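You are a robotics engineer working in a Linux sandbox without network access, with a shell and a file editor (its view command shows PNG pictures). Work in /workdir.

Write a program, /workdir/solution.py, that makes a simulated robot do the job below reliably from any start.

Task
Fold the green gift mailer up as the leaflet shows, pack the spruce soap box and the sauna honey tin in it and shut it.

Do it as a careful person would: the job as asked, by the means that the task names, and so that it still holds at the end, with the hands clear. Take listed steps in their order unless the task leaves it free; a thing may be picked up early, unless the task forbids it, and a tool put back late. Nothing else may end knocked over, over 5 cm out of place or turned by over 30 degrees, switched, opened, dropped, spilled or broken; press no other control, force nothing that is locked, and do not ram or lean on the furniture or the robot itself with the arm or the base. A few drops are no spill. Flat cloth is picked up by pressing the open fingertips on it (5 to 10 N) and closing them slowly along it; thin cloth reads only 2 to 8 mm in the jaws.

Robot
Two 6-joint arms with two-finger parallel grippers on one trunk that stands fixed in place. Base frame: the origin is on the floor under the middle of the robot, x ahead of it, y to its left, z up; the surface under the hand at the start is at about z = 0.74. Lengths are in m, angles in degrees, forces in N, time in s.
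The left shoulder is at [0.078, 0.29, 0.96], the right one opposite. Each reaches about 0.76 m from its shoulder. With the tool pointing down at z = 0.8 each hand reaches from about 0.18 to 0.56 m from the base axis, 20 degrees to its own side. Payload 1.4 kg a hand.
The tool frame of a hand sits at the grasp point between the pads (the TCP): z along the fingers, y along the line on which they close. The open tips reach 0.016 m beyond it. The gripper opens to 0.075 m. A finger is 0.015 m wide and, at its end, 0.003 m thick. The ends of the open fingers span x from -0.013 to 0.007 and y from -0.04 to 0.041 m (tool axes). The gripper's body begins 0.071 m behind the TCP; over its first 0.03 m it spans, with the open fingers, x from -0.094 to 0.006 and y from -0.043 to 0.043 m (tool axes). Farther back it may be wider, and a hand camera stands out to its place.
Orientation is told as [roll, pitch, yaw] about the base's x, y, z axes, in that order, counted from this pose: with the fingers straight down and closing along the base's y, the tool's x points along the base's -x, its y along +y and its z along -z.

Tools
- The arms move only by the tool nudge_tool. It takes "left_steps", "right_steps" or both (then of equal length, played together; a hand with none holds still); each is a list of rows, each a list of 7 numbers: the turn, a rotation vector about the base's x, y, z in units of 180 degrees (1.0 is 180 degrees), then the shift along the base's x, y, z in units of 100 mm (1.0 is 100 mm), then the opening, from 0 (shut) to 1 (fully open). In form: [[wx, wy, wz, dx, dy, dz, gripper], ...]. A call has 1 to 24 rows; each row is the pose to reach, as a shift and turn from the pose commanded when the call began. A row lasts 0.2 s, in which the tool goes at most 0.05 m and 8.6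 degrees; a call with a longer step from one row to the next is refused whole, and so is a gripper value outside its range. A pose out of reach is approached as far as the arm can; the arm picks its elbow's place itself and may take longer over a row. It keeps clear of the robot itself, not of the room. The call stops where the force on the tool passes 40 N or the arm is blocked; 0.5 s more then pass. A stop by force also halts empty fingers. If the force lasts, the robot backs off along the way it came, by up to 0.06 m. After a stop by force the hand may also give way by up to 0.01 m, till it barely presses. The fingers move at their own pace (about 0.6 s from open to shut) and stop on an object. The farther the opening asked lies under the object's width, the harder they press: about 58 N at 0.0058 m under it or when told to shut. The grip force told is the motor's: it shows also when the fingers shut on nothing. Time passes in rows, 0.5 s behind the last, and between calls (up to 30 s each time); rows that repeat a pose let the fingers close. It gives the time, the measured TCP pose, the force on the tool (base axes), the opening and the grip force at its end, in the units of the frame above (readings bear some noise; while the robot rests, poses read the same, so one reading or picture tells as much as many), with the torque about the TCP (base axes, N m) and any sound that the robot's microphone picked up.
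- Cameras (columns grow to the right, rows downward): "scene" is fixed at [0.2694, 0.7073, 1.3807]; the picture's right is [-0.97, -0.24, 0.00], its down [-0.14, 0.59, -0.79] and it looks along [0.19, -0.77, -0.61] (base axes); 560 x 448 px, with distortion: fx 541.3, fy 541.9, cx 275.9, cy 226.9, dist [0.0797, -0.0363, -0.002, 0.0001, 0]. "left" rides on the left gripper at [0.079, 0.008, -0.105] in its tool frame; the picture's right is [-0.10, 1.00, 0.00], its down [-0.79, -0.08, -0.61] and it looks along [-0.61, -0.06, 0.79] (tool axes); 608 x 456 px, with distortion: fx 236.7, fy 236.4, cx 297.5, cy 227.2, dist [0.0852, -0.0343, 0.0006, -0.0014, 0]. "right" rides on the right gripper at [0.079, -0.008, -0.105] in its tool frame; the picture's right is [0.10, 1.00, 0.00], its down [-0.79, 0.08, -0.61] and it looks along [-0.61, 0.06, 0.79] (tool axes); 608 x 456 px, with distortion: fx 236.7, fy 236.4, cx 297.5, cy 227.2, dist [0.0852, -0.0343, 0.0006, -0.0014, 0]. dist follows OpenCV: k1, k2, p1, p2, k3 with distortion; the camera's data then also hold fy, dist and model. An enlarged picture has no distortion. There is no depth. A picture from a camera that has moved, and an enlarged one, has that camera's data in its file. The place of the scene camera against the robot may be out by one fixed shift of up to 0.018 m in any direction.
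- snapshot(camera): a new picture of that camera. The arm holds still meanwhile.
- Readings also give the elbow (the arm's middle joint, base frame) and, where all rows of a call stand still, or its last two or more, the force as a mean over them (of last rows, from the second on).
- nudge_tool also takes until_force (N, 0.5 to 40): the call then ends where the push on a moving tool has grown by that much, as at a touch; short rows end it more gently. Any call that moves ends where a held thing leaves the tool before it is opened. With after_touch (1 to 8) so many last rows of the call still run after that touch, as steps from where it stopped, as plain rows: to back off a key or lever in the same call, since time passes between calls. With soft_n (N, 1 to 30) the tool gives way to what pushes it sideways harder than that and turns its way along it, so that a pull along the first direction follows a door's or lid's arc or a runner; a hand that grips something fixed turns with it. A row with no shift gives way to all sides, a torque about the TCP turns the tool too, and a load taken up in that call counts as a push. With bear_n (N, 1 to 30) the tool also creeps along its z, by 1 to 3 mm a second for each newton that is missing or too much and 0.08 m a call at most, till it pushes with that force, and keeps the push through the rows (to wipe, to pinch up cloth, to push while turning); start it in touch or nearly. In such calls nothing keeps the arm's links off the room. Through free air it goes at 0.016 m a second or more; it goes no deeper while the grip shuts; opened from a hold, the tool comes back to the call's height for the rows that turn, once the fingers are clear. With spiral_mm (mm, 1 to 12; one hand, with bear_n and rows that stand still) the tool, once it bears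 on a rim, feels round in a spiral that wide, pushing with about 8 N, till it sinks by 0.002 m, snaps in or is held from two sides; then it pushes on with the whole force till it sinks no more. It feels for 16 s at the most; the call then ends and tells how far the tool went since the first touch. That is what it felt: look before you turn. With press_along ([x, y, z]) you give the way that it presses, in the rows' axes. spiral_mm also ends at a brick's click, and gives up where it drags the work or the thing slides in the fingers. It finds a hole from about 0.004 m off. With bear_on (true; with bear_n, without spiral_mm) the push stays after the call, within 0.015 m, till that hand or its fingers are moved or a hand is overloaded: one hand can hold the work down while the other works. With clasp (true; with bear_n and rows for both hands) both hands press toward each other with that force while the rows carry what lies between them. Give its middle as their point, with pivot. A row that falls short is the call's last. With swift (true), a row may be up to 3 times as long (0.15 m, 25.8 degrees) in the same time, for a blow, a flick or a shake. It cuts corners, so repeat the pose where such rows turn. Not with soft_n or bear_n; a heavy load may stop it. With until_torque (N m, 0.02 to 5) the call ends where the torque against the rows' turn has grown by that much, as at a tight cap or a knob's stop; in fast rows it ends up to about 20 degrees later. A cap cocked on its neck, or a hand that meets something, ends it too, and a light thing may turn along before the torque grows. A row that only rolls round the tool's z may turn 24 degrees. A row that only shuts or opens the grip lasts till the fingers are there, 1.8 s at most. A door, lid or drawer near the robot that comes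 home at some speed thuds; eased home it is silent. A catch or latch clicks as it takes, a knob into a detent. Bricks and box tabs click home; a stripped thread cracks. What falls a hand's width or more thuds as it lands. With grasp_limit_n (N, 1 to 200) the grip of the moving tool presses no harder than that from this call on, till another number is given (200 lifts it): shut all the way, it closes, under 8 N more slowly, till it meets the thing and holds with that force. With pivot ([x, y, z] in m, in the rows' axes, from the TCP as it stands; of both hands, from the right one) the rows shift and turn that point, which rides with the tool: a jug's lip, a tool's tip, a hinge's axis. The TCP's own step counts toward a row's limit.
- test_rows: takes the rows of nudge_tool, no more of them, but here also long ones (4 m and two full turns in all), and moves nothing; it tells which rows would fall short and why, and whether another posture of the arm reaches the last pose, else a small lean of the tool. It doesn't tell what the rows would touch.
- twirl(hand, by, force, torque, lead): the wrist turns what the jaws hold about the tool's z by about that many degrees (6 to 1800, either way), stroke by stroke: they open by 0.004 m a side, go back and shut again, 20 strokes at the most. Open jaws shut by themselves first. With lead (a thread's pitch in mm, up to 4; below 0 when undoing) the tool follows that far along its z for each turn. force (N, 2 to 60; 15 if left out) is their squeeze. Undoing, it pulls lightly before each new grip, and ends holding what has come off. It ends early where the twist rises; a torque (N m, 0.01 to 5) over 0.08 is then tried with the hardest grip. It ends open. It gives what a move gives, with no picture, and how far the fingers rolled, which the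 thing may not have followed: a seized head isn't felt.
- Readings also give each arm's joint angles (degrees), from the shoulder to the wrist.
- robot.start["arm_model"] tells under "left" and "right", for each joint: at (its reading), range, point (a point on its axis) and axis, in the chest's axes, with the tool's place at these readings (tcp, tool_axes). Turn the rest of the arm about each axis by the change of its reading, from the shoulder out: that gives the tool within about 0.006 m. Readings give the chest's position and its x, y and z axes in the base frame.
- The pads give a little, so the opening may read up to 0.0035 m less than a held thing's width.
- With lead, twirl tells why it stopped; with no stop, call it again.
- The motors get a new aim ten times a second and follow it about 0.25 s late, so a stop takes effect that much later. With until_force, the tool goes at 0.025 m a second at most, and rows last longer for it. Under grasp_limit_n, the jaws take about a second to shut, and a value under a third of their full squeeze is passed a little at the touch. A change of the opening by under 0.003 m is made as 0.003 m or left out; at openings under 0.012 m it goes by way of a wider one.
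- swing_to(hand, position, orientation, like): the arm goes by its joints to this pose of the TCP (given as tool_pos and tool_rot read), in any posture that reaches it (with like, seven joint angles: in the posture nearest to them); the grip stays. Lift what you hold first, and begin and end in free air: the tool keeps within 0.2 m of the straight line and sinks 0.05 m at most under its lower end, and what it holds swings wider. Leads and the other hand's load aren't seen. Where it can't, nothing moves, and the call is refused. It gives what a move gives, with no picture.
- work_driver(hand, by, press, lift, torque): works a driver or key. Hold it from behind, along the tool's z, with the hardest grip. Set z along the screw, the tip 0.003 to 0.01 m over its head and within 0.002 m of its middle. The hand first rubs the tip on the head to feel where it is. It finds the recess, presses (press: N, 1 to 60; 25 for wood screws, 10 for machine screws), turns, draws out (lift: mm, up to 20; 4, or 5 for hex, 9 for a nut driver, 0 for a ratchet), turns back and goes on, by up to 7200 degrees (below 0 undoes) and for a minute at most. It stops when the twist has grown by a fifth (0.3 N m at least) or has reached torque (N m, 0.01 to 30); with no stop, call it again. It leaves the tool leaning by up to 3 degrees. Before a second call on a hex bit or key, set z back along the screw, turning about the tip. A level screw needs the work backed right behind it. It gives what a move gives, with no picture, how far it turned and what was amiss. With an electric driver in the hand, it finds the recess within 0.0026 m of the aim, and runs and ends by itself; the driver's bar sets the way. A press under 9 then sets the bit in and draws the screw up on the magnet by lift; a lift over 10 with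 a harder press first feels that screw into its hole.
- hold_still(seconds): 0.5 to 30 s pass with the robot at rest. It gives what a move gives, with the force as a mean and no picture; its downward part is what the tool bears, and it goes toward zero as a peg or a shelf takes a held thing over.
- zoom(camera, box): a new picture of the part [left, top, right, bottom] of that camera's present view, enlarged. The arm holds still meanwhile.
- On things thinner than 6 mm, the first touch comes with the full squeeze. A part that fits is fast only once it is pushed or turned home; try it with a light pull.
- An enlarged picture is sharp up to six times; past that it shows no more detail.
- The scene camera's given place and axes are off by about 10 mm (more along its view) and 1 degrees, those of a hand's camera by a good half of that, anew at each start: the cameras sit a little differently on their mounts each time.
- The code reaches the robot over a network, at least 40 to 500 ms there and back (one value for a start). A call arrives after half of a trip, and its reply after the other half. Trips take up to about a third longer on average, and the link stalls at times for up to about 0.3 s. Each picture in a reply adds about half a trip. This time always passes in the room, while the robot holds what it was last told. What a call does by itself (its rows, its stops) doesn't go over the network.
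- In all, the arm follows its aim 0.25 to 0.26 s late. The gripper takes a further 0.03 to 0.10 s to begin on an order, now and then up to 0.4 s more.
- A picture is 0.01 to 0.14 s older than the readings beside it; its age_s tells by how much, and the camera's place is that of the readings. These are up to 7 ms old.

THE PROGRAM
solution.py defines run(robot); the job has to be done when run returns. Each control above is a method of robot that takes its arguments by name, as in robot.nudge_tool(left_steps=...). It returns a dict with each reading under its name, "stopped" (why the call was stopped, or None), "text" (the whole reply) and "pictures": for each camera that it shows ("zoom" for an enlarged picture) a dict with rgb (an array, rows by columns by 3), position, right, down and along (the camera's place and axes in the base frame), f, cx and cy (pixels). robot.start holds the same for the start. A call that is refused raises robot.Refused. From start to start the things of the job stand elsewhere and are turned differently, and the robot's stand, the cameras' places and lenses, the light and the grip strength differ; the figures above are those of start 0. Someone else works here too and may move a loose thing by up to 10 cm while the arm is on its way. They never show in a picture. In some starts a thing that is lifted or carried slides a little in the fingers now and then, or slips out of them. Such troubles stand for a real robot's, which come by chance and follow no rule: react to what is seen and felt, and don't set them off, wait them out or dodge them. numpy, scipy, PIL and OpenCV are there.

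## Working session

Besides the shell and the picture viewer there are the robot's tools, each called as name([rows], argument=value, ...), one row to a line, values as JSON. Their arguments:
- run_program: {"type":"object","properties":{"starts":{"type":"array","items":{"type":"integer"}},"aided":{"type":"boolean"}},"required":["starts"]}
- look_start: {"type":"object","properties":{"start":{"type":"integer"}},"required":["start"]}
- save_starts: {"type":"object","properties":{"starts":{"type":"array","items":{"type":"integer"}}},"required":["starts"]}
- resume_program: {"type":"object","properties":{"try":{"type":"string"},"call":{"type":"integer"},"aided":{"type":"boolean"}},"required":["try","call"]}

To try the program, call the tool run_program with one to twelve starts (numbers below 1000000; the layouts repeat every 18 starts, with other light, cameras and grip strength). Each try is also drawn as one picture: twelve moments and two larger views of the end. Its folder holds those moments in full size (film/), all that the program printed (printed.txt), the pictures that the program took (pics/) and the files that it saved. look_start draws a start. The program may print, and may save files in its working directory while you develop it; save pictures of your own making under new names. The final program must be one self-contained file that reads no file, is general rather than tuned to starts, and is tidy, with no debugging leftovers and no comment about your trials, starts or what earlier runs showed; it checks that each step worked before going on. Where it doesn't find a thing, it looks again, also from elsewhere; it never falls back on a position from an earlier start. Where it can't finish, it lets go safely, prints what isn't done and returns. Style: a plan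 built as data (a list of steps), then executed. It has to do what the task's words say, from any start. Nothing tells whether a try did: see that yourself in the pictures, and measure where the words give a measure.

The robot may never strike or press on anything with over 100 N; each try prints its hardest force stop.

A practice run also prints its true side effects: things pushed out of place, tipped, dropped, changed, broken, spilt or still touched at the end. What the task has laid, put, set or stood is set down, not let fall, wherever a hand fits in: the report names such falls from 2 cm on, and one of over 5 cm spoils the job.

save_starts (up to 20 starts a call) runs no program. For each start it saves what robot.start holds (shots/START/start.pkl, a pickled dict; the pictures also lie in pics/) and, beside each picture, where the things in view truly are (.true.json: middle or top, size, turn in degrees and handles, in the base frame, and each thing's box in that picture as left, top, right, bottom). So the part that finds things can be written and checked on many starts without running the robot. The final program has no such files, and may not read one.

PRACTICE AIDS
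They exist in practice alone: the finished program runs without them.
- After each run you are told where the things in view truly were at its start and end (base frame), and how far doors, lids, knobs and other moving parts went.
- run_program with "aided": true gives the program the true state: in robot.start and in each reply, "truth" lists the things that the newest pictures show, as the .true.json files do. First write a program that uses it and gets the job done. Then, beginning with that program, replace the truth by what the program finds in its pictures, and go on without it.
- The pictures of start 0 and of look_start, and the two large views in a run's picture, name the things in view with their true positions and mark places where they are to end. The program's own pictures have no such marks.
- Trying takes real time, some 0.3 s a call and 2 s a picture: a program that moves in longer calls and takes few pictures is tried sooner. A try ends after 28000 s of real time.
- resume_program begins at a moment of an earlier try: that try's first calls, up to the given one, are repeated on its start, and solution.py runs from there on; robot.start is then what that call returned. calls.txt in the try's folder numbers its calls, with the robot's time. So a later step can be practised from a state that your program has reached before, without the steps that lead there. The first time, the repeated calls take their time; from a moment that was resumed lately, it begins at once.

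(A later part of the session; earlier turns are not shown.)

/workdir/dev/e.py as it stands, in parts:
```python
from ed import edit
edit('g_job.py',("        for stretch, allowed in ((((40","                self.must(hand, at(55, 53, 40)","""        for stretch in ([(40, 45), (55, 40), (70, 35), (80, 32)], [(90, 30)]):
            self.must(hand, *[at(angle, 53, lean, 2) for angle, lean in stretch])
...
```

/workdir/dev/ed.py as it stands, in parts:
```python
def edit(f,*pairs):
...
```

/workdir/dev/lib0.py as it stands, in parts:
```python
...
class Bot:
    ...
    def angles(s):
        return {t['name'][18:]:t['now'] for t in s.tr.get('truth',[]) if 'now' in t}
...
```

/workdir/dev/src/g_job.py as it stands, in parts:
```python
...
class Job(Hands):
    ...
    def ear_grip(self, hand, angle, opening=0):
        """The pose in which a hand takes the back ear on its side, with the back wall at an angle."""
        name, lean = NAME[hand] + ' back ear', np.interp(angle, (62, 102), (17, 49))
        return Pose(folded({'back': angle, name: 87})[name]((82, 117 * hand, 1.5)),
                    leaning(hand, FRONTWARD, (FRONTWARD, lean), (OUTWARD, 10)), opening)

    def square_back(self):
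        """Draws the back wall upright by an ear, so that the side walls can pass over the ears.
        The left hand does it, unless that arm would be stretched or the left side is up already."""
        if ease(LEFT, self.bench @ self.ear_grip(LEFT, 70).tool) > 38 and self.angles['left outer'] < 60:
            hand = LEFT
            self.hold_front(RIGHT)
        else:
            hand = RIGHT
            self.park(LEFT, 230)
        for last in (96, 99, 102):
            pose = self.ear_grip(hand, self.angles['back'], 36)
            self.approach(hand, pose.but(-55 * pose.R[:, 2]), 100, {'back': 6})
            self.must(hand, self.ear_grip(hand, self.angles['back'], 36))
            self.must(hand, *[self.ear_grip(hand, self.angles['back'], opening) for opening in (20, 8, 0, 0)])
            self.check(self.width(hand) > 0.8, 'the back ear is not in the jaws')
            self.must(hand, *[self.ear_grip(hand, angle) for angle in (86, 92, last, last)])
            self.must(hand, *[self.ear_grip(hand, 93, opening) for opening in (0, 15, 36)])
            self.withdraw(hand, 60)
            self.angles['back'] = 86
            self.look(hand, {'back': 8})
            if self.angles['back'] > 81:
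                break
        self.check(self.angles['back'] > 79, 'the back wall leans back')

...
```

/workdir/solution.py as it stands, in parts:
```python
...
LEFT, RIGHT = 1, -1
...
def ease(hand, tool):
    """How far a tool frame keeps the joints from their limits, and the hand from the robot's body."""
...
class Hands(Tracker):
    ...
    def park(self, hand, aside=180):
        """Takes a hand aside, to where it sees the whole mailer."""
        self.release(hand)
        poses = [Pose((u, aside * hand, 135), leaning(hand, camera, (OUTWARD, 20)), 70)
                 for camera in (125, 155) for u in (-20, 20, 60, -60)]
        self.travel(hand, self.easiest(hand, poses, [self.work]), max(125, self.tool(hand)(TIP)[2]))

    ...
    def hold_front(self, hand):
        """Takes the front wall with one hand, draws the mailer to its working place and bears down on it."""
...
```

```bash
cd /workdir/dev; python3 - <<'P'
from ed import edit
edit('g_job.py',("""        if ease(LEFT, self.bench @ self.ear_grip(LEFT, 70).tool) > 38 and self.angles['left outer'] < 60:
            hand = LEFT
            self.hold_front(RIGHT)
        else:
            hand = RIGHT
            self.park(LEFT, 230)
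""","""        if self.angles['left outer'] < 60:
            hand = LEFT if ease(LEFT, self.bench @ self.ear_grip(LEFT, 70).tool) > 38 else RIGHT
            self.hold_front(-hand)
        else:
            hand = RIGHT
            self.park(LEFT, 230)
"""))
P
sed -n 262,272p src/g_job.py; cat src/?_*.py > ../solution.py; python3 -m py_compile ../solution.py; awk 'length>120' ../solution.py; python3 -m pyflakes ../solution.py 2>&1 | head; cat x0.py | head -80
```

```text
    def square_back(self):
        """Draws the back wall upright by an ear, so that the side walls can pass over the ears.
        The left hand does it, unless that arm would be stretched or the left side is up already."""
        if self.angles['left outer'] < 60:
            hand = LEFT if ease(LEFT, self.bench @ self.ear_grip(LEFT, 70).tool) > 38 else RIGHT
            self.hold_front(-hand)
        else:
            hand = RIGHT
            self.park(LEFT, 230)
        for last in (96, 99, 102):
            pose = self.ear_grip(hand, self.angles['back'], 36)
python3.13: No module named pyflakes


import builtins,pickle,sys
from PIL import Image
np.set_printoptions(precision=1,suppress=True,linewidth=200)
def print(*a):
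    with open('log.txt','a') as f: builtins.print(*a,file=f)
TN={'front wall':'front','back wall':'back','lid':'lid','tuck flap':'tuck'}
for _s in ('left','right'):
    for _a,_b in (('front ear','front ear'),('back ear','back ear'),('outer wall','outer'),('wall top','top'),('inner wall','inner'),('lid wing','wing')): TN[f'{_s} {_a}']=f'{_s} {_b}'
def ab(k): return 'S' if k=='base' else k[0].upper() if ' ' not in k else ''.join(w[0] for w in k.split())
def thing(r,n): return next((t for t in r.get('truth',[]) if t['name']==n),None)
def ff(a): return ','.join(f'{round(x):d}' for x in a)
class X(Job):
    def truth(s): return getattr(s,'tr',s.reading)
    def true_angles(s): return {TN[t['name'][18:]]:t['now'] for t in s.truth().get('truth',[]) if 'now' in t and t['name'][18:] in TN}
    def st(s):
        old=s.__dict__.setdefault('old',{}); o=''
        for k,v in sorted(s.true_angles().items()):
            if abs(v-old.get(k,0))>1.9: old[k]=v; o+=f' {ab(k)}={v:.0f}'
        for n,k in (('green gift mailer','M'),('spruce soap box','SOAP'),('sauna honey tin','TIN'),('small order tray','TRAY')):
            m=thing(s.truth(),n)
            if m:
                v=np.r_[np.array(m['centre'])*1000-(0,0,741),(m['yaw']+90*(k=='M')+180)%360-180,m['tilt']]
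                if np.abs(v-old.get(k,0)).max()>(2.5 if k=='M' else 6): old[k]=v; o+=f' {k}({ff(v)})'
        return o
    def who(s):
        f=sys._getframe(2); n=[]
        while f and f.f_code.co_name not in('attempt','run'):
            if f.f_code.co_name not in('move','go','must','carry','look'): n.append(f.f_code.co_name)
            f=f.f_back
        return '<'.join(n[:2])
    def play(s,rows,options):
        ok=super().play(rows,options); s.tr=s.reading
        with open('plays.pkl','ab') as f: pickle.dump((s.robot.n,dict(s.aim),{k:v for k,v in s.reading.items() if k not in('pictures','text')},options,set(s.adrift),list(rows[0][0])),f)
        if s.reading.get('heard'): print('   SOUND',s.reading['heard'])
        if not ok: print('   !',str(s.reading['stopped'])[:130],[str(v)[:130] for k,v in s.reading.items() if 'reach' in k])
        return ok
    def move(s,paths,**k):
        ok=super().move(paths,**k)
        print(s.robot.n,s.who(),*[f"{NAME[h][0]} {ff(s.tip(h))} e{ff(s.tip(h)-s.pose[h].point)} F{ff(s.force(h))} g{s.width(h):.0f}/{s.grip(h):.1f}" for h in paths],'|'+s.st()); s.save()
        return ok
    def picture(s,hand):
        r=s.robot; s.tr=r.snapshot(camera=NAME[hand]); p=s.tr['pictures'][NAME[hand]]
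        pickle.dump((hand,p,s.reading,s.tr.get('truth'),{k:getattr(s,k) for k in('state','doubt','rest','mount','mount_errors','angles','gain')}),open(f'look{r.n:03d}.pkl','wb')); s.nl=r.n
        class R: snapshot=staticmethod(lambda camera:s.tr)
        s.robot=R
        try: return super().picture(hand)
        finally: s.robot=r
    def fit(s,*a):
        r=super().fit(*a); s.share=max(s.share,r[0]); return r
    def look(s,hand,loose=None,*a,**k):
        s.share=0
        t=s.tool(hand)(TIP); ok=super().look(hand,loose,*a,**k); o=s.st()
        if s.truth().get('truth') and s.who()[:6] not in('survey','pack'): s.scene()
        T=s.true_angles(); print(f'{s.nl}  look {NAME[hand][0]} {s.share:.2f} d{ff(s.tool(hand)(TIP)-t)} W{ff(s.state[22:])}',*[f"{ab(n)}={s.angles[n]:.0f}/{T.get(n,np.nan):.0f}" for n in loose or {}],'|'+o+s.st())
        return ok
    def look_for(s,th,*a,**k):
        ro,p=super().look_for(th,*a,**k); t=thing(s.truth(),th.name)
        print(f'{s.nl}  find',th.name[:6],p and ff([*p.t[:2],p.yaw]),t and ff([*np.array(t['centre'][:2])*1000,t['yaw']]),'rough',ro and ff(ro.t[:2]),'|'+s.st()); return ro,p
    def grasp(s,*a):
        p=super().grasp(*a); print('  room',round(s.room(p)),'ease',round(ease(LEFT,s.work@p.tool))); return p
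    def scene(s):
        s.tr=s.robot.snapshot(camera='scene'); s.sc=s.tr['pictures']['scene']; Image.fromarray(s.sc['rgb']).save(f's{s.robot.n:03d}.jpg'); return s.sc
    def shot(s,name,at=(0,0,30),size=450):
        c=s.sc if hasattr(s,'sc') else s.scene(); d=s.work(at)/1000-c['position']; z=d@c['along']; u=c['cx']+c['f']*(d@c['right'])/z; v=c['cy']+c['f']*(d@c['down'])/z
        w=min(280,c['f']*size/2000/z); h=w*0.8; u=np.clip(u,w,560-w); v=np.clip(v,h,448-h)
        s.tr=s.robot.zoom(camera='scene',box=[int(u-w),int(v-h),int(u+w),int(v+h)]); Image.fromarray(s.tr['pictures']['zoom']['rgb']).save(name+'.png')
    def let_go(s):
        s.shot(f't{s.robot.n:03d}'); super().let_go(); s.shot(f't{s.robot.n:03d}')
    def save(s):
        d={k:v for k,v in s.__dict__.items() if k not in('robot','tr','sc','view')}|{'reading':{k:v for k,v in s.reading.items() if k not in('pictures','text')},'seen_at':{t.name:p for t,p in s.seen_at.items()},'over_box':set()}
        with open('states.pkl','ab') as f: pickle.dump((s.robot.n,d),f)
    def ckpt(s,k):
        s.save()
        print(f'== ckpt {k} call {s.robot.n} t={s.reading["clock"]} {PLAN[k][0]} |',*[f'{ab(k)}={v:.0f}' for k,v in sorted(s.old.items()) if k in PANELS],ff(s.old.get('M',())))
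class Count:
    def __init__(s,r,n=0): s.r=r; s.n=n; s.start=r.start; s.Refused=r.Refused
    def __getattr__(s,k):
        def f(**a): s.n+=1; return getattr(s.r,k)(**a)
```

run_program(starts=[118,119,120,121,122,123,124,125,126,127,128,129])

```text
start 118: the program ran to its end; ended at 653 s after 399 calls; force stops 0; side effects: none; picture: runs/116_start118/film.png
truly, at the start (base frame, m): green gift mailer middle [0.305, -0.172, 0.741], turned -117.0 degrees; spruce soap box middle [0.327, 0.246, 0.753], turned -125.0 degrees; green gift mailer inside top [0.308, -0.174, 0.743], turned -117.0 degrees; sauna honey tin middle [0.4, 0.188, 0.753], turned -135.0 degrees; small order tray middle [0.362, 0.218, 0.745], turned -129.0 degrees; green gift mailer front wall middle [0.229, -0.134, 0.741], turned to 0.0 degrees (shut 90.0, open 0.0); green gift mailer left inner wall middle [0.388, -0.005, 0.741], turned to 0.0 degrees (shut 90.0, open 0.0); green gift mailer back wall middle [0.38, -0.21, 0.741], turned to -0.0 degrees (shut 90.0, open 0.0); green gift mailer left front ear middle [0.279, -0.037, 0.741], turned to -0.0 degrees (shut 90.0, open 0.0); green gift mailer right outer wall middle [0.251, -0.278, 0.741], turned to -0.0 degrees (shut 90.0, open 0.0); green gift mailer left outer wall middle [0.358, -0.065, 0.741], turned to -0.0 degrees (shut 90.0, open 0.0); green gift mailer left wall top middle [0.373, -0.035, 0.741], turned to 0.0 degrees (shut 90.0, open 0.0); green gift mailer right front ear middle [0.182, -0.232, 0.741], turned to -0.0 degrees (shut 90.0, open 0.0); green gift mailer right back ear middle [0.33, -0.306, 0.741], turned to 0.0 degrees (shut 90.0, open 0.0); green gift mailer left back ear middle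 [0.427, -0.112, 0.741], turned to 0.0 degrees (shut 90.0, open 0.0); green gift mailer right wall top middle [0.236, -0.309, 0.741], turned to 0.0 degrees (shut 90.0, open 0.0)
truly, at the end (base frame, m): green gift mailer middle [0.405, -0.071, 0.741], turned -101.0 degrees; spruce soap box middle [0.409, -0.107, 0.752], turned 169.0 degrees; green gift mailer inside top [0.409, -0.071, 0.743], turned -101.0 degrees; sauna honey tin middle [0.412, -0.037, 0.752], turned -129.0 degrees; green gift mailer right wall top middle [0.389, -0.154, 0.802], turned to 92.5 degrees (shut 90.0, open 0.0); green gift mailer right outer wall middle [0.388, -0.157, 0.772], turned to 89.6 degrees (shut 90.0, open 0.0); green gift mailer right lid wing middle [0.392, -0.146, 0.778], turned to 91.0 degrees (shut 90.0, open 0.0); green gift mailer right inner wall middle [0.39, -0.15, 0.772], turned to 86.8 degrees (shut 90.0, open 0.0); green gift mailer lid middle [0.405, -0.071, 0.8], turned to 91.5 degrees (shut 90.0, open 0.0); green gift mailer left wall top middle [0.421, 0.013, 0.803], turned to 88.3 degrees (shut 90.0, open 0.0); small order tray middle [0.362, 0.218, 0.745], turned -129.0 degrees; green gift mailer left outer wall middle [0.422, 0.016, 0.772], turned to 89.5 degrees (shut 90.0, open 0.0); green gift mailer tuck flap middle [0.355, -0.061, 0.771], turned to 88.1 degrees (shut 90.0, open 0.0); green gift mailer front wall middle [0.352, -0.06, 0.772], turned to 89.4 degrees (shut 90.0, open 0.0); green gift mailer left inner wall middle [0.42, 0.009, 0.773], turned to 91.0 degrees (shut 90.0, open 0.0); green gift mailer left lid wing middle [0.42, 0.004, 0.778], turned to 93.6 degrees (shut 90.0, open 0.0)
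truly, parts that move: green gift mailer front wall turns from 90 (shut) to 0 (open) degrees: 0 at the start, 0 to 152.9 on the way, 89.4 at the end; green gift mailer left inner wall turns from 90 (shut) to 0 (open) degrees: 0 at the start, 0 to 110.9 on the way, 91 at the end; green gift mailer back wall turns from 90 (shut) to 0 (open) degrees: -0 at the start, -0 to 161.6 on the way, 91.1 at the end; green gift mailer left front ear turns from 90 (shut) to 0 (open) degrees: -0 at the start, -37.7 to 172 on the way, 89.5 at the end; green gift mailer right outer wall turns from 90 (shut) to 0 (open) degrees: -0 at the start, -0 to 90.5 on the way, 89.6 at the end; green gift mailer left outer wall turns from 90 (shut) to 0 (open) degrees: -0 at the start, -0.1 to 90.5 on the way, 89.5 at the end; green gift mailer left wall top turns from 90 (shut) to 0 (open) degrees: 0 at the start, -0.2 to 98.9 on the way, 88.3 at the end; green gift mailer right front ear turns from 90 (shut) to 0 (open) degrees: -0 at the start, -37.7 to 172 on the way, 89.5 at the end
The mailer is folded, packed and shut.

start 119: the program ran to its end; ended at 566 s after 423 calls; force stops 0; side effects: none; picture: runs/116_start119/film.png
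truly, at the start (base frame, m): green gift mailer middle [0.372, -0.132, 0.741], turned -99.0 degrees; spruce soap box middle [0.311, 0.17, 0.753], turned -54.0 degrees; green gift mailer inside top [0.376, -0.132, 0.743], turned -99.0 degrees; sauna honey tin middle [0.39, 0.219, 0.753], turned -64.0 degrees; green gift mailer front wall middle [0.289, -0.118, 0.741], turned to 0.0 degrees (shut 90.0, open 0.0); small order tray middle [0.349, 0.193, 0.745], turned -58.0 degrees; green gift mailer left front ear middle [0.308, -0.011, 0.741], turned to -0.0 degrees (shut 90.0, open 0.0); green gift mailer right front ear middle [0.272, -0.225, 0.741], turned to -0.0 degrees (shut 90.0, open 0.0); green gift mailer left inner wall middle [0.402, 0.052, 0.741], turned to 0.0 degrees (shut 90.0, open 0.0); green gift mailer left outer wall middle [0.391, -0.014, 0.741], turned to -0.0 degrees (shut 90.0, open 0.0); green gift mailer right outer wall middle [0.352, -0.249, 0.741], turned to -0.0 degrees (shut 90.0, open 0.0); green gift mailer left wall top middle [0.397, 0.019, 0.741], turned to 0.0 degrees (shut 90.0, open 0.0); green gift mailer back wall middle [0.455, -0.146, 0.741], turned to -0.0 degrees (shut 90.0, open 0.0); green gift mailer right wall top middle [0.346, -0.282, 0.741], turned to 0.0 degrees (shut 90.0, open 0.0); green gift mailer left back ear middle [0.472, -0.038, 0.741], turned to 0.0 degrees (shut 90.0, open 0.0); green gift mailer right back ear middle [0.436, -0.253, 0.741], turned to 0.0 degrees (shut 90.0, open 0.0)
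truly, at the end (base frame, m): green gift mailer middle [0.388, -0.076, 0.741], turned -98.0 degrees; spruce soap box middle [0.395, -0.107, 0.752], turned -9.0 degrees; green gift mailer inside top [0.392, -0.076, 0.743], turned -98.0 degrees; sauna honey tin middle [0.393, -0.04, 0.752], turned -61.0 degrees; green gift mailer right wall top middle [0.376, -0.16, 0.803], turned to 89.1 degrees (shut 90.0, open 0.0); green gift mailer right outer wall middle [0.375, -0.163, 0.772], turned to 89.5 degrees (shut 90.0, open 0.0); green gift mailer right lid wing middle [0.379, -0.15, 0.778], turned to 95.1 degrees (shut 90.0, open 0.0); green gift mailer right inner wall middle [0.377, -0.156, 0.773], turned to 90.2 degrees (shut 90.0, open 0.0); small order tray middle [0.349, 0.193, 0.745], turned -58.0 degrees; green gift mailer left wall top middle [0.401, 0.009, 0.803], turned to 86.6 degrees (shut 90.0, open 0.0); green gift mailer lid middle [0.389, -0.076, 0.8], turned to 91.5 degrees (shut 90.0, open 0.0); green gift mailer left outer wall middle [0.401, 0.012, 0.772], turned to 89.6 degrees (shut 90.0, open 0.0); green gift mailer left inner wall middle [0.4, 0.005, 0.773], turned to 92.7 degrees (shut 90.0, open 0.0); green gift mailer tuck flap middle [0.338, -0.068, 0.771], turned to 88.1 degrees (shut 90.0, open 0.0); green gift mailer front wall middle [0.335, -0.068, 0.772], turned to 89.4 degrees (shut 90.0, open 0.0); green gift mailer left lid wing middle [0.401, -0.001, 0.778], turned to 92.7 degrees (shut 90.0, open 0.0)
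truly, parts that move: green gift mailer front wall turns from 90 (shut) to 0 (open) degrees: 0 at the start, 0 to 156.4 on the way, 89.4 at the end; green gift mailer left front ear turns from 90 (shut) to 0 (open) degrees: -0 at the start, -48.3 to 172 on the way, 89.5 at the end; green gift mailer right front ear turns from 90 (shut) to 0 (open) degrees: -0 at the start, -48.3 to 172 on the way, 89.5 at the end; green gift mailer left inner wall turns from 90 (shut) to 0 (open) degrees: 0 at the start, 0 to 110.2 on the way, 92.7 at the end; green gift mailer left outer wall turns from 90 (shut) to 0 (open) degrees: -0 at the start, -0.1 to 90.4 on the way, 89.6 at the end; green gift mailer right outer wall turns from 90 (shut) to 0 (open) degrees: -0 at the start, -0 to 90.5 on the way, 89.5 at the end; green gift mailer left wall top turns from 90 (shut) to 0 (open) degrees: 0 at the start, -0.3 to 99.5 on the way, 86.6 at the end; green gift mailer back wall turns from 90 (shut) to 0 (open) degrees: -0 at the start, -0 to 158.4 on the way, 91 at the end
The mailer is folded, packed and shut.

start 120: the program ran to its end; ended at 657 s after 408 calls; force stops 0; side effects: none; picture: runs/116_start120/film.png
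truly, at the start (base frame, m): green gift mailer middle [0.388, -0.031, 0.741], turned -112.0 degrees; spruce soap box middle [0.525, 0.338, 0.753], turned -114.0 degrees; green gift mailer inside top [0.392, -0.033, 0.743], turned -112.0 degrees; sauna honey tin middle [0.607, 0.294, 0.753], turned -124.0 degrees; green gift mailer front wall middle [0.31, 0.0, 0.741], turned to 0.0 degrees (shut 90.0, open 0.0); green gift mailer right front ear middle [0.27, -0.101, 0.741], turned to -0.0 degrees (shut 90.0, open 0.0); green gift mailer right outer wall middle [0.343, -0.142, 0.741], turned to -0.0 degrees (shut 90.0, open 0.0); green gift mailer left front ear middle [0.352, 0.101, 0.741], turned to -0.0 degrees (shut 90.0, open 0.0); green gift mailer right wall top middle [0.33, -0.173, 0.741], turned to 0.0 degrees (shut 90.0, open 0.0); green gift mailer right inner wall middle [0.318, -0.204, 0.741], turned to 0.0 degrees (shut 90.0, open 0.0); green gift mailer left outer wall middle [0.433, 0.079, 0.741], turned to -0.0 degrees (shut 90.0, open 0.0); green gift mailer back wall middle [0.466, -0.063, 0.741], turned to -0.0 degrees (shut 90.0, open 0.0); green gift mailer right back ear middle [0.424, -0.163, 0.741], turned to 0.0 degrees (shut 90.0, open 0.0); green gift mailer left wall top middle [0.445, 0.11, 0.741], turned to 0.0 degrees (shut 90.0, open 0.0); green gift mailer left back ear middle [0.506, 0.038, 0.741], turned to 0.0 degrees (shut 90.0, open 0.0); green gift mailer left inner wall middle [0.458, 0.141, 0.741], turned to 0.0 degrees (shut 90.0, open 0.0)
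truly, at the end (base frame, m): green gift mailer middle [0.399, -0.066, 0.741], turned -101.0 degrees; spruce soap box middle [0.403, -0.106, 0.752], turned 168.0 degrees; green gift mailer inside top [0.403, -0.067, 0.743], turned -101.0 degrees; sauna honey tin middle [0.41, -0.034, 0.752], turned -135.0 degrees; green gift mailer right wall top middle [0.382, -0.15, 0.803], turned to 84.8 degrees (shut 90.0, open 0.0); green gift mailer right outer wall middle [0.382, -0.153, 0.772], turned to 89.6 degrees (shut 90.0, open 0.0); green gift mailer right lid wing middle [0.385, -0.141, 0.778], turned to 93.5 degrees (shut 90.0, open 0.0); green gift mailer right inner wall middle [0.383, -0.146, 0.773], turned to 94.6 degrees (shut 90.0, open 0.0); green gift mailer left wall top middle [0.416, 0.017, 0.802], turned to 90.8 degrees (shut 90.0, open 0.0); green gift mailer lid middle [0.4, -0.066, 0.8], turned to 91.5 degrees (shut 90.0, open 0.0); green gift mailer left outer wall middle [0.417, 0.021, 0.772], turned to 89.6 degrees (shut 90.0, open 0.0); green gift mailer left inner wall middle [0.415, 0.014, 0.772], turned to 88.5 degrees (shut 90.0, open 0.0); green gift mailer left lid wing middle [0.415, 0.007, 0.778], turned to 95.1 degrees (shut 90.0, open 0.0); green gift mailer tuck flap middle [0.349, -0.056, 0.771], turned to 88.1 degrees (shut 90.0, open 0.0); green gift mailer front wall middle [0.346, -0.056, 0.772], turned to 89.4 degrees (shut 90.0, open 0.0); green gift mailer back wall middle [0.451, -0.077, 0.772], turned to 91.0 degrees (shut 90.0, open 0.0)
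truly, parts that move: green gift mailer front wall turns from 90 (shut) to 0 (open) degrees: 0 at the start, -0.1 to 162 on the way, 89.4 at the end; green gift mailer right front ear turns from 90 (shut) to 0 (open) degrees: -0 at the start, -68.1 to 172 on the way, 89.5 at the end; green gift mailer right outer wall turns from 90 (shut) to 0 (open) degrees: -0 at the start, -0 to 90.5 on the way, 89.6 at the end; green gift mailer left front ear turns from 90 (shut) to 0 (open) degrees: -0 at the start, -68.1 to 172 on the way, 89.6 at the end; green gift mailer right wall top turns from 90 (shut) to 0 (open) degrees: 0 at the start, -0.3 to 99.4 on the way, 84.8 at the end; green gift mailer right inner wall turns from 90 (shut) to 0 (open) degrees: 0 at the start, 0 to 111.3 on the way, 94.6 at the end; green gift mailer left outer wall turns from 90 (shut) to 0 (open) degrees: -0 at the start, -0.1 to 90.5 on the way, 89.6 at the end; green gift mailer back wall turns from 90 (shut) to 0 (open) degrees: -0 at the start, -0 to 162 on the way, 91 at the end
The mailer is folded, packed and shut.

start 121: the program ran to its end; ended at 541 s after 389 calls; force stops 0; side effects: none; picture: runs/116_start121/film.png
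truly, at the start (base frame, m): green gift mailer middle [0.351, -0.133, 0.741], turned -106.0 degrees; spruce soap box middle [0.27, 0.183, 0.753], turned -91.0 degrees; green gift mailer inside top [0.355, -0.134, 0.743], turned -106.0 degrees; sauna honey tin middle [0.363, 0.175, 0.753], turned -101.0 degrees; small order tray middle [0.315, 0.179, 0.745], turned -95.0 degrees; green gift mailer left inner wall middle [0.401, 0.046, 0.741], turned to 0.0 degrees (shut 90.0, open 0.0); green gift mailer left front ear middle [0.3, -0.006, 0.741], turned to -0.0 degrees (shut 90.0, open 0.0); green gift mailer left wall top middle [0.392, 0.014, 0.741], turned to 0.0 degrees (shut 90.0, open 0.0); green gift mailer left outer wall middle [0.383, -0.018, 0.741], turned to -0.0 degrees (shut 90.0, open 0.0); green gift mailer front wall middle [0.27, -0.11, 0.741], turned to 0.0 degrees (shut 90.0, open 0.0); green gift mailer right front ear middle [0.241, -0.215, 0.741], turned to -0.0 degrees (shut 90.0, open 0.0); green gift mailer right outer wall middle [0.318, -0.247, 0.741], turned to -0.0 degrees (shut 90.0, open 0.0); green gift mailer right wall top middle [0.309, -0.28, 0.741], turned to 0.0 degrees (shut 90.0, open 0.0); green gift mailer back wall middle [0.432, -0.156, 0.741], turned to -0.0 degrees (shut 90.0, open 0.0); green gift mailer left back ear middle [0.46, -0.051, 0.741], turned to 0.0 degrees (shut 90.0, open 0.0); green gift mailer right back ear middle [0.401, -0.26, 0.741], turned to 0.0 degrees (shut 90.0, open 0.0)
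truly, at the end (base frame, m): green gift mailer middle [0.389, -0.065, 0.741], turned -100.0 degrees; spruce soap box middle [0.395, -0.102, 0.752], turned -10.0 degrees; green gift mailer inside top [0.393, -0.065, 0.743], turned -100.0 degrees; sauna honey tin middle [0.397, -0.03, 0.752], turned -90.0 degrees; green gift mailer right wall top middle [0.374, -0.149, 0.803], turned to 88.5 degrees (shut 90.0, open 0.0); green gift mailer right outer wall middle [0.374, -0.152, 0.772], turned to 89.5 degrees (shut 90.0, open 0.0); green gift mailer right lid wing middle [0.377, -0.14, 0.778], turned to 92.8 degrees (shut 90.0, open 0.0); green gift mailer right inner wall middle [0.375, -0.145, 0.773], turned to 90.8 degrees (shut 90.0, open 0.0); green gift mailer lid middle [0.389, -0.065, 0.8], turned to 91.5 degrees (shut 90.0, open 0.0); green gift mailer left wall top middle [0.404, 0.019, 0.802], turned to 92.8 degrees (shut 90.0, open 0.0); small order tray middle [0.315, 0.179, 0.745], turned -95.0 degrees; green gift mailer tuck flap middle [0.338, -0.056, 0.771], turned to 88.1 degrees (shut 90.0, open 0.0); green gift mailer front wall middle [0.336, -0.055, 0.772], turned to 89.4 degrees (shut 90.0, open 0.0); green gift mailer left outer wall middle [0.405, 0.022, 0.772], turned to 89.6 degrees (shut 90.0, open 0.0); green gift mailer left inner wall middle [0.403, 0.015, 0.772], turned to 86.6 degrees (shut 90.0, open 0.0); green gift mailer back wall middle [0.442, -0.074, 0.772], turned to 91.1 degrees (shut 90.0, open 0.0)
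truly, parts that move: green gift mailer left inner wall turns from 90 (shut) to 0 (open) degrees: 0 at the start, 0 to 110.9 on the way, 86.6 at the end; green gift mailer left front ear turns from 90 (shut) to 0 (open) degrees: -0 at the start, -34 to 172 on the way, 89.5 at the end; green gift mailer left wall top turns from 90 (shut) to 0 (open) degrees: 0 at the start, -0.2 to 99.4 on the way, 92.8 at the end; green gift mailer left outer wall turns from 90 (shut) to 0 (open) degrees: -0 at the start, -0.1 to 90.5 on the way, 89.6 at the end; green gift mailer front wall turns from 90 (shut) to 0 (open) degrees: 0 at the start, 0 to 152 on the way, 89.4 at the end; green gift mailer right front ear turns from 90 (shut) to 0 (open) degrees: -0 at the start, -34 to 172 on the way, 89.5 at the end; green gift mailer right outer wall turns from 90 (shut) to 0 (open) degrees: -0 at the start, -0 to 90.5 on the way, 89.5 at the end; green gift mailer right wall top turns from 90 (shut) to 0 (open) degrees: 0 at the start, -0.3 to 99.5 on the way, 88.5 at the end
The mailer is folded, packed and shut.

start 122: the program ran to its end; ended at 616 s after 432 calls; force stops 0; side effects: none; picture: runs/116_start122/film.png
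truly, at the start (base frame, m): green gift mailer middle [0.301, -0.071, 0.741], turned -77.0 degrees; spruce soap box middle [0.384, 0.279, 0.753], turned -129.0 degrees; green gift mailer inside top [0.305, -0.07, 0.743], turned -77.0 degrees; sauna honey tin middle [0.452, 0.216, 0.753], turned -139.0 degrees; small order tray middle [0.417, 0.248, 0.745], turned -133.0 degrees; green gift mailer left inner wall middle [0.26, 0.11, 0.741], turned to 0.0 degrees (shut 90.0, open 0.0); green gift mailer left wall top middle [0.267, 0.078, 0.741], turned to 0.0 degrees (shut 90.0, open 0.0); green gift mailer left back ear middle [0.358, 0.053, 0.741], turned to 0.0 degrees (shut 90.0, open 0.0); green gift mailer front wall middle [0.219, -0.09, 0.741], turned to -0.0 degrees (shut 90.0, open 0.0); green gift mailer left outer wall middle [0.274, 0.045, 0.741], turned to -0.0 degrees (shut 90.0, open 0.0); green gift mailer left lid wing middle [0.442, 0.063, 0.741], turned to 0.0 degrees (shut 90.0, open 0.0); green gift mailer left front ear middle [0.196, 0.016, 0.741], turned to -0.0 degrees (shut 90.0, open 0.0); green gift mailer right front ear middle [0.244, -0.196, 0.741], turned to -0.0 degrees (shut 90.0, open 0.0); green gift mailer right outer wall middle [0.327, -0.187, 0.741], turned to -0.0 degrees (shut 90.0, open 0.0); green gift mailer back wall middle [0.383, -0.052, 0.741], turned to -0.0 degrees (shut 90.0, open 0.0); green gift mailer right wall top middle [0.335, -0.22, 0.741], turned to 0.0 degrees (shut 90.0, open 0.0)
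truly, at the end (base frame, m): green gift mailer middle [0.396, -0.069, 0.741], turned -98.0 degrees; spruce soap box middle [0.402, -0.107, 0.752], turned 171.0 degrees; green gift mailer inside top [0.4, -0.069, 0.743], turned -98.0 degrees; sauna honey tin middle [0.401, -0.037, 0.752], turned -137.0 degrees; green gift mailer right wall top middle [0.384, -0.153, 0.803], turned to 84.9 degrees (shut 90.0, open 0.0); green gift mailer right outer wall middle [0.384, -0.156, 0.772], turned to 89.6 degrees (shut 90.0, open 0.0); green gift mailer right lid wing middle [0.387, -0.143, 0.778], turned to 94.9 degrees (shut 90.0, open 0.0); green gift mailer right inner wall middle [0.385, -0.149, 0.773], turned to 94.4 degrees (shut 90.0, open 0.0); green gift mailer lid middle [0.396, -0.069, 0.8], turned to 91.5 degrees (shut 90.0, open 0.0); green gift mailer left wall top middle [0.407, 0.016, 0.803], turned to 86.7 degrees (shut 90.0, open 0.0); small order tray middle [0.417, 0.248, 0.745], turned -133.0 degrees; green gift mailer tuck flap middle [0.345, -0.062, 0.771], turned to 88.1 degrees (shut 90.0, open 0.0); green gift mailer front wall middle [0.342, -0.061, 0.772], turned to 89.4 degrees (shut 90.0, open 0.0); green gift mailer left outer wall middle [0.408, 0.019, 0.772], turned to 89.6 degrees (shut 90.0, open 0.0); green gift mailer back wall middle [0.449, -0.076, 0.772], turned to 91.1 degrees (shut 90.0, open 0.0); green gift mailer left inner wall middle [0.407, 0.012, 0.773], turned to 93.0 degrees (shut 90.0, open 0.0)
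truly, parts that move: green gift mailer left inner wall turns from 90 (shut) to 0 (open) degrees: 0 at the start, 0 to 112.1 on the way, 93 at the end; green gift mailer left wall top turns from 90 (shut) to 0 (open) degrees: 0 at the start, -0.2 to 99 on the way, 86.7 at the end; green gift mailer left back ear turns from 90 (shut) to 0 (open) degrees: 0 at the start, -57.9 to 172 on the way, 89.5 at the end; green gift mailer front wall turns from 90 (shut) to 0 (open) degrees: -0 at the start, -0 to 158 on the way, 89.4 at the end; green gift mailer left outer wall turns from 90 (shut) to 0 (open) degrees: -0 at the start, -0.1 to 90.5 on the way, 89.6 at the end; green gift mailer left lid wing turns from 90 (shut) to 0 (open) degrees: 0 at the start, 0 to 172 on the way, 91.2 at the end; green gift mailer left front ear turns from 90 (shut) to 0 (open) degrees: -0 at the start, -54.3 to 172 on the way, 89.5 at the end; green gift mailer right front ear turns from 90 (shut) to 0 (open) degrees: -0 at the start, -54.3 to 171.7 on the way, 89.5 at the end
The mailer is folded, packed and shut.

start 123: the program ran to its end; ended at 584 s after 387 calls; force stops 0; side effects: none; picture: runs/116_start123/film.png
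truly, at the start (base frame, m): green gift mailer middle [0.429, -0.152, 0.741], turned -126.0 degrees; spruce soap box middle [0.507, 0.226, 0.753], turned 101.0 degrees; green gift mailer inside top [0.432, -0.154, 0.743], turned -126.0 degrees; sauna honey tin middle [0.415, 0.214, 0.753], turned 91.0 degrees; green gift mailer right front ear middle [0.298, -0.192, 0.741], turned to -0.0 degrees (shut 90.0, open 0.0); green gift mailer right outer wall middle [0.36, -0.248, 0.741], turned to -0.0 degrees (shut 90.0, open 0.0); green gift mailer front wall middle [0.36, -0.103, 0.741], turned to 0.0 degrees (shut 90.0, open 0.0); green gift mailer right wall top middle [0.34, -0.276, 0.741], turned to 0.0 degrees (shut 90.0, open 0.0); small order tray middle [0.462, 0.22, 0.745], turned 97.0 degrees; green gift mailer right inner wall middle [0.321, -0.303, 0.741], turned to 0.0 degrees (shut 90.0, open 0.0); green gift mailer right back ear middle [0.433, -0.288, 0.741], turned to 0.0 degrees (shut 90.0, open 0.0); green gift mailer back wall middle [0.498, -0.201, 0.741], turned to -0.0 degrees (shut 90.0, open 0.0); green gift mailer left front ear middle [0.424, -0.015, 0.741], turned to -0.0 degrees (shut 90.0, open 0.0); green gift mailer left outer wall middle [0.498, -0.055, 0.741], turned to -0.0 degrees (shut 90.0, open 0.0); green gift mailer right lid wing middle [0.508, -0.33, 0.741], turned to 0.0 degrees (shut 90.0, open 0.0); green gift mailer left back ear middle [0.56, -0.111, 0.741], turned to 0.0 degrees (shut 90.0, open 0.0)
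truly, at the end (base frame, m): green gift mailer middle [0.393, -0.059, 0.741], turned -100.0 degrees; spruce soap box middle [0.399, -0.098, 0.752], turned 170.0 degrees; green gift mailer inside top [0.397, -0.06, 0.743], turned -100.0 degrees; sauna honey tin middle [0.403, -0.026, 0.752], turned 93.0 degrees; green gift mailer right wall top middle [0.379, -0.143, 0.803], turned to 83.0 degrees (shut 90.0, open 0.0); green gift mailer right outer wall middle [0.378, -0.147, 0.772], turned to 89.6 degrees (shut 90.0, open 0.0); green gift mailer right lid wing middle [0.382, -0.134, 0.778], turned to 93.2 degrees (shut 90.0, open 0.0); green gift mailer right inner wall middle [0.38, -0.14, 0.773], turned to 96.3 degrees (shut 90.0, open 0.0); green gift mailer lid middle [0.394, -0.06, 0.8], turned to 91.5 degrees (shut 90.0, open 0.0); small order tray middle [0.462, 0.22, 0.745], turned 97.0 degrees; green gift mailer left wall top middle [0.408, 0.025, 0.802], turned to 93.3 degrees (shut 90.0, open 0.0); green gift mailer tuck flap middle [0.343, -0.051, 0.771], turned to 88.1 degrees (shut 90.0, open 0.0); green gift mailer left outer wall middle [0.408, 0.028, 0.772], turned to 89.6 degrees (shut 90.0, open 0.0); green gift mailer front wall middle [0.34, -0.05, 0.772], turned to 89.4 degrees (shut 90.0, open 0.0); green gift mailer left inner wall middle [0.407, 0.021, 0.772], turned to 86.0 degrees (shut 90.0, open 0.0); green gift mailer left lid wing middle [0.407, 0.015, 0.778], turned to 92.7 degrees (shut 90.0, open 0.0)
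truly, parts that move: green gift mailer right front ear turns from 90 (shut) to 0 (open) degrees: -0 at the start, -42.8 to 172 on the way, 89.5 at the end; green gift mailer right outer wall turns from 90 (shut) to 0 (open) degrees: -0 at the start, -0 to 90.5 on the way, 89.6 at the end; green gift mailer front wall turns from 90 (shut) to 0 (open) degrees: 0 at the start, 0 to 154.8 on the way, 89.4 at the end; green gift mailer right wall top turns from 90 (shut) to 0 (open) degrees: 0 at the start, -0.2 to 99.1 on the way, 83 at the end; green gift mailer right inner wall turns from 90 (shut) to 0 (open) degrees: 0 at the start, -0.1 to 110.9 on the way, 96.3 at the end; green gift mailer right back ear turns from 90 (shut) to 0 (open) degrees: 0 at the start, -65.5 to 172 on the way, 89.5 at the end; green gift mailer back wall turns from 90 (shut) to 0 (open) degrees: -0 at the start, -0 to 160.9 on the way, 91 at the end; green gift mailer left front ear turns from 90 (shut) to 0 (open) degrees: -0 at the start, -42.8 to 172 on the way, 89.5 at the end
The mailer is folded, packed and shut.

start 124: the program ran to its end; ended at 623 s after 435 calls; force stops 0; side effects: none; picture: runs/116_start124/film.png
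truly, at the start (base frame, m): green gift mailer middle [0.284, -0.105, 0.741], turned -79.0 degrees; spruce soap box middle [0.294, 0.262, 0.753], turned -99.0 degrees; green gift mailer inside top [0.287, -0.104, 0.743], turned -79.0 degrees; sauna honey tin middle [0.385, 0.24, 0.753], turned -109.0 degrees; small order tray middle [0.338, 0.252, 0.745], turned -103.0 degrees; green gift mailer back wall middle [0.367, -0.089, 0.741], turned to -0.0 degrees (shut 90.0, open 0.0); green gift mailer right back ear middle [0.386, -0.196, 0.741], turned to 0.0 degrees (shut 90.0, open 0.0); green gift mailer left back ear middle [0.344, 0.018, 0.741], turned to 0.0 degrees (shut 90.0, open 0.0); green gift mailer right outer wall middle [0.306, -0.222, 0.741], turned to -0.0 degrees (shut 90.0, open 0.0); green gift mailer lid middle [0.448, -0.073, 0.741], turned to -0.0 degrees (shut 90.0, open 0.0); green gift mailer front wall middle [0.201, -0.121, 0.741], turned to 0.0 degrees (shut 90.0, open 0.0); green gift mailer left outer wall middle [0.261, 0.012, 0.741], turned to -0.0 degrees (shut 90.0, open 0.0); green gift mailer right wall top middle [0.313, -0.255, 0.741], turned to 0.0 degrees (shut 90.0, open 0.0); green gift mailer right lid wing middle [0.467, -0.17, 0.741], turned to 0.0 degrees (shut 90.0, open 0.0); green gift mailer left inner wall middle [0.248, 0.078, 0.741], turned to 0.0 degrees (shut 90.0, open 0.0); green gift mailer left lid wing middle [0.429, 0.025, 0.741], turned to 0.0 degrees (shut 90.0, open 0.0)
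truly, at the end (base frame, m): green gift mailer middle [0.42, -0.051, 0.741], turned -96.0 degrees; spruce soap box middle [0.428, -0.087, 0.752], turned -8.0 degrees; green gift mailer inside top [0.424, -0.051, 0.743], turned -96.0 degrees; sauna honey tin middle [0.427, -0.017, 0.752], turned -107.0 degrees; green gift mailer right wall top middle [0.411, -0.136, 0.803], turned to 86.9 degrees (shut 90.0, open 0.0); green gift mailer right outer wall middle [0.41, -0.139, 0.772], turned to 89.6 degrees (shut 90.0, open 0.0); green gift mailer right lid wing middle [0.413, -0.127, 0.778], turned to 91.1 degrees (shut 90.0, open 0.0); green gift mailer right inner wall middle [0.411, -0.132, 0.773], turned to 92.5 degrees (shut 90.0, open 0.0); green gift mailer lid middle [0.421, -0.051, 0.8], turned to 91.5 degrees (shut 90.0, open 0.0); green gift mailer left wall top middle [0.43, 0.034, 0.802], turned to 91.2 degrees (shut 90.0, open 0.0); small order tray middle [0.338, 0.252, 0.745], turned -103.0 degrees; green gift mailer tuck flap middle [0.369, -0.045, 0.771], turned to 88.1 degrees (shut 90.0, open 0.0); green gift mailer front wall middle [0.366, -0.045, 0.772], turned to 89.4 degrees (shut 90.0, open 0.0); green gift mailer left outer wall middle [0.43, 0.037, 0.772], turned to 89.6 degrees (shut 90.0, open 0.0); green gift mailer back wall middle [0.473, -0.057, 0.772], turned to 91.1 degrees (shut 90.0, open 0.0); green gift mailer left inner wall middle [0.43, 0.03, 0.772], turned to 88.2 degrees (shut 90.0, open 0.0)
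truly, parts that move: green gift mailer back wall turns from 90 (shut) to 0 (open) degrees: -0 at the start, -0 to 154.9 on the way, 91.1 at the end; green gift mailer right back ear turns from 90 (shut) to 0 (open) degrees: 0 at the start, -45.1 to 172 on the way, 89.5 at the end; green gift mailer left back ear turns from 90 (shut) to 0 (open) degrees: 0 at the start, -45.1 to 172 on the way, 89.5 at the end; green gift mailer right outer wall turns from 90 (shut) to 0 (open) degrees: -0 at the start, -0 to 90.5 on the way, 89.6 at the end; green gift mailer lid turns from 90 (shut) to 0 (open) degrees: -0 at the start, -16 to 91.5 on the way, 91.5 at the end; green gift mailer front wall turns from 90 (shut) to 0 (open) degrees: 0 at the start, 0 to 156.3 on the way, 89.4 at the end; green gift mailer left outer wall turns from 90 (shut) to 0 (open) degrees: -0 at the start, -0.1 to 90.5 on the way, 89.6 at the end; green gift mailer right wall top turns from 90 (shut) to 0 (open) degrees: 0 at the start, -0.2 to 99.1 on the way, 86.9 at the end
The mailer is folded, packed and shut.

start 125: the program ran to its end; ended at 691 s after 411 calls; force stops 0; side effects: none; picture: runs/116_start125/film.png
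truly, at the start (base frame, m): green gift mailer middle [0.384, -0.171, 0.741], turned -88.0 degrees; spruce soap box middle [0.391, 0.143, 0.753], turned -112.0 degrees; green gift mailer inside top [0.388, -0.171, 0.743], turned -88.0 degrees; sauna honey tin middle [0.474, 0.103, 0.753], turned -122.0 degrees; green gift mailer front wall middle [0.3, -0.174, 0.741], turned to 0.0 degrees (shut 90.0, open 0.0); green gift mailer right front ear middle [0.304, -0.283, 0.741], turned to -0.0 degrees (shut 90.0, open 0.0); green gift mailer right outer wall middle [0.388, -0.29, 0.741], turned to -0.0 degrees (shut 90.0, open 0.0); water jug middle [0.485, 0.67, 0.912], turned -70.0 degrees; green gift mailer back wall middle [0.468, -0.168, 0.741], turned to -0.0 degrees (shut 90.0, open 0.0); green gift mailer right wall top middle [0.389, -0.324, 0.741], turned to 0.0 degrees (shut 90.0, open 0.0); green gift mailer left front ear middle [0.297, -0.065, 0.741], turned to -0.0 degrees (shut 90.0, open 0.0); green gift mailer left outer wall middle [0.379, -0.052, 0.741], turned to -0.0 degrees (shut 90.0, open 0.0); green gift mailer right back ear middle [0.471, -0.277, 0.741], turned to 0.0 degrees (shut 90.0, open 0.0); green gift mailer right inner wall middle [0.39, -0.357, 0.741], turned to 0.0 degrees (shut 90.0, open 0.0); green gift mailer left wall top middle [0.378, -0.018, 0.741], turned to 0.0 degrees (shut 90.0, open 0.0); green gift mailer left back ear middle [0.463, -0.06, 0.741], turned to 0.0 degrees (shut 90.0, open 0.0)
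truly, at the end (base frame, m): green gift mailer middle [0.399, -0.073, 0.741], turned -100.0 degrees; spruce soap box middle [0.402, -0.11, 0.752], turned -10.0 degrees; green gift mailer inside top [0.403, -0.073, 0.743], turned -100.0 degrees; sauna honey tin middle [0.408, -0.041, 0.752], turned -104.0 degrees; green gift mailer right wall top middle [0.385, -0.157, 0.803], turned to 88.8 degrees (shut 90.0, open 0.0); green gift mailer right outer wall middle [0.385, -0.16, 0.772], turned to 89.5 degrees (shut 90.0, open 0.0); green gift mailer right lid wing middle [0.388, -0.148, 0.778], turned to 91.7 degrees (shut 90.0, open 0.0); green gift mailer right inner wall middle [0.386, -0.153, 0.773], turned to 90.5 degrees (shut 90.0, open 0.0); small order tray middle [0.431, 0.124, 0.745], turned -116.0 degrees; green gift mailer left wall top middle [0.413, 0.011, 0.802], turned to 93.3 degrees (shut 90.0, open 0.0); green gift mailer lid middle [0.4, -0.073, 0.8], turned to 91.5 degrees (shut 90.0, open 0.0); green gift mailer left outer wall middle [0.414, 0.015, 0.772], turned to 89.6 degrees (shut 90.0, open 0.0); green gift mailer left inner wall middle [0.413, 0.008, 0.772], turned to 86.0 degrees (shut 90.0, open 0.0); green gift mailer left lid wing middle [0.413, 0.002, 0.778], turned to 93.2 degrees (shut 90.0, open 0.0); green gift mailer tuck flap middle [0.349, -0.064, 0.771], turned to 88.1 degrees (shut 90.0, open 0.0); green gift mailer front wall middle [0.346, -0.064, 0.772], turned to 89.4 degrees (shut 90.0, open 0.0)
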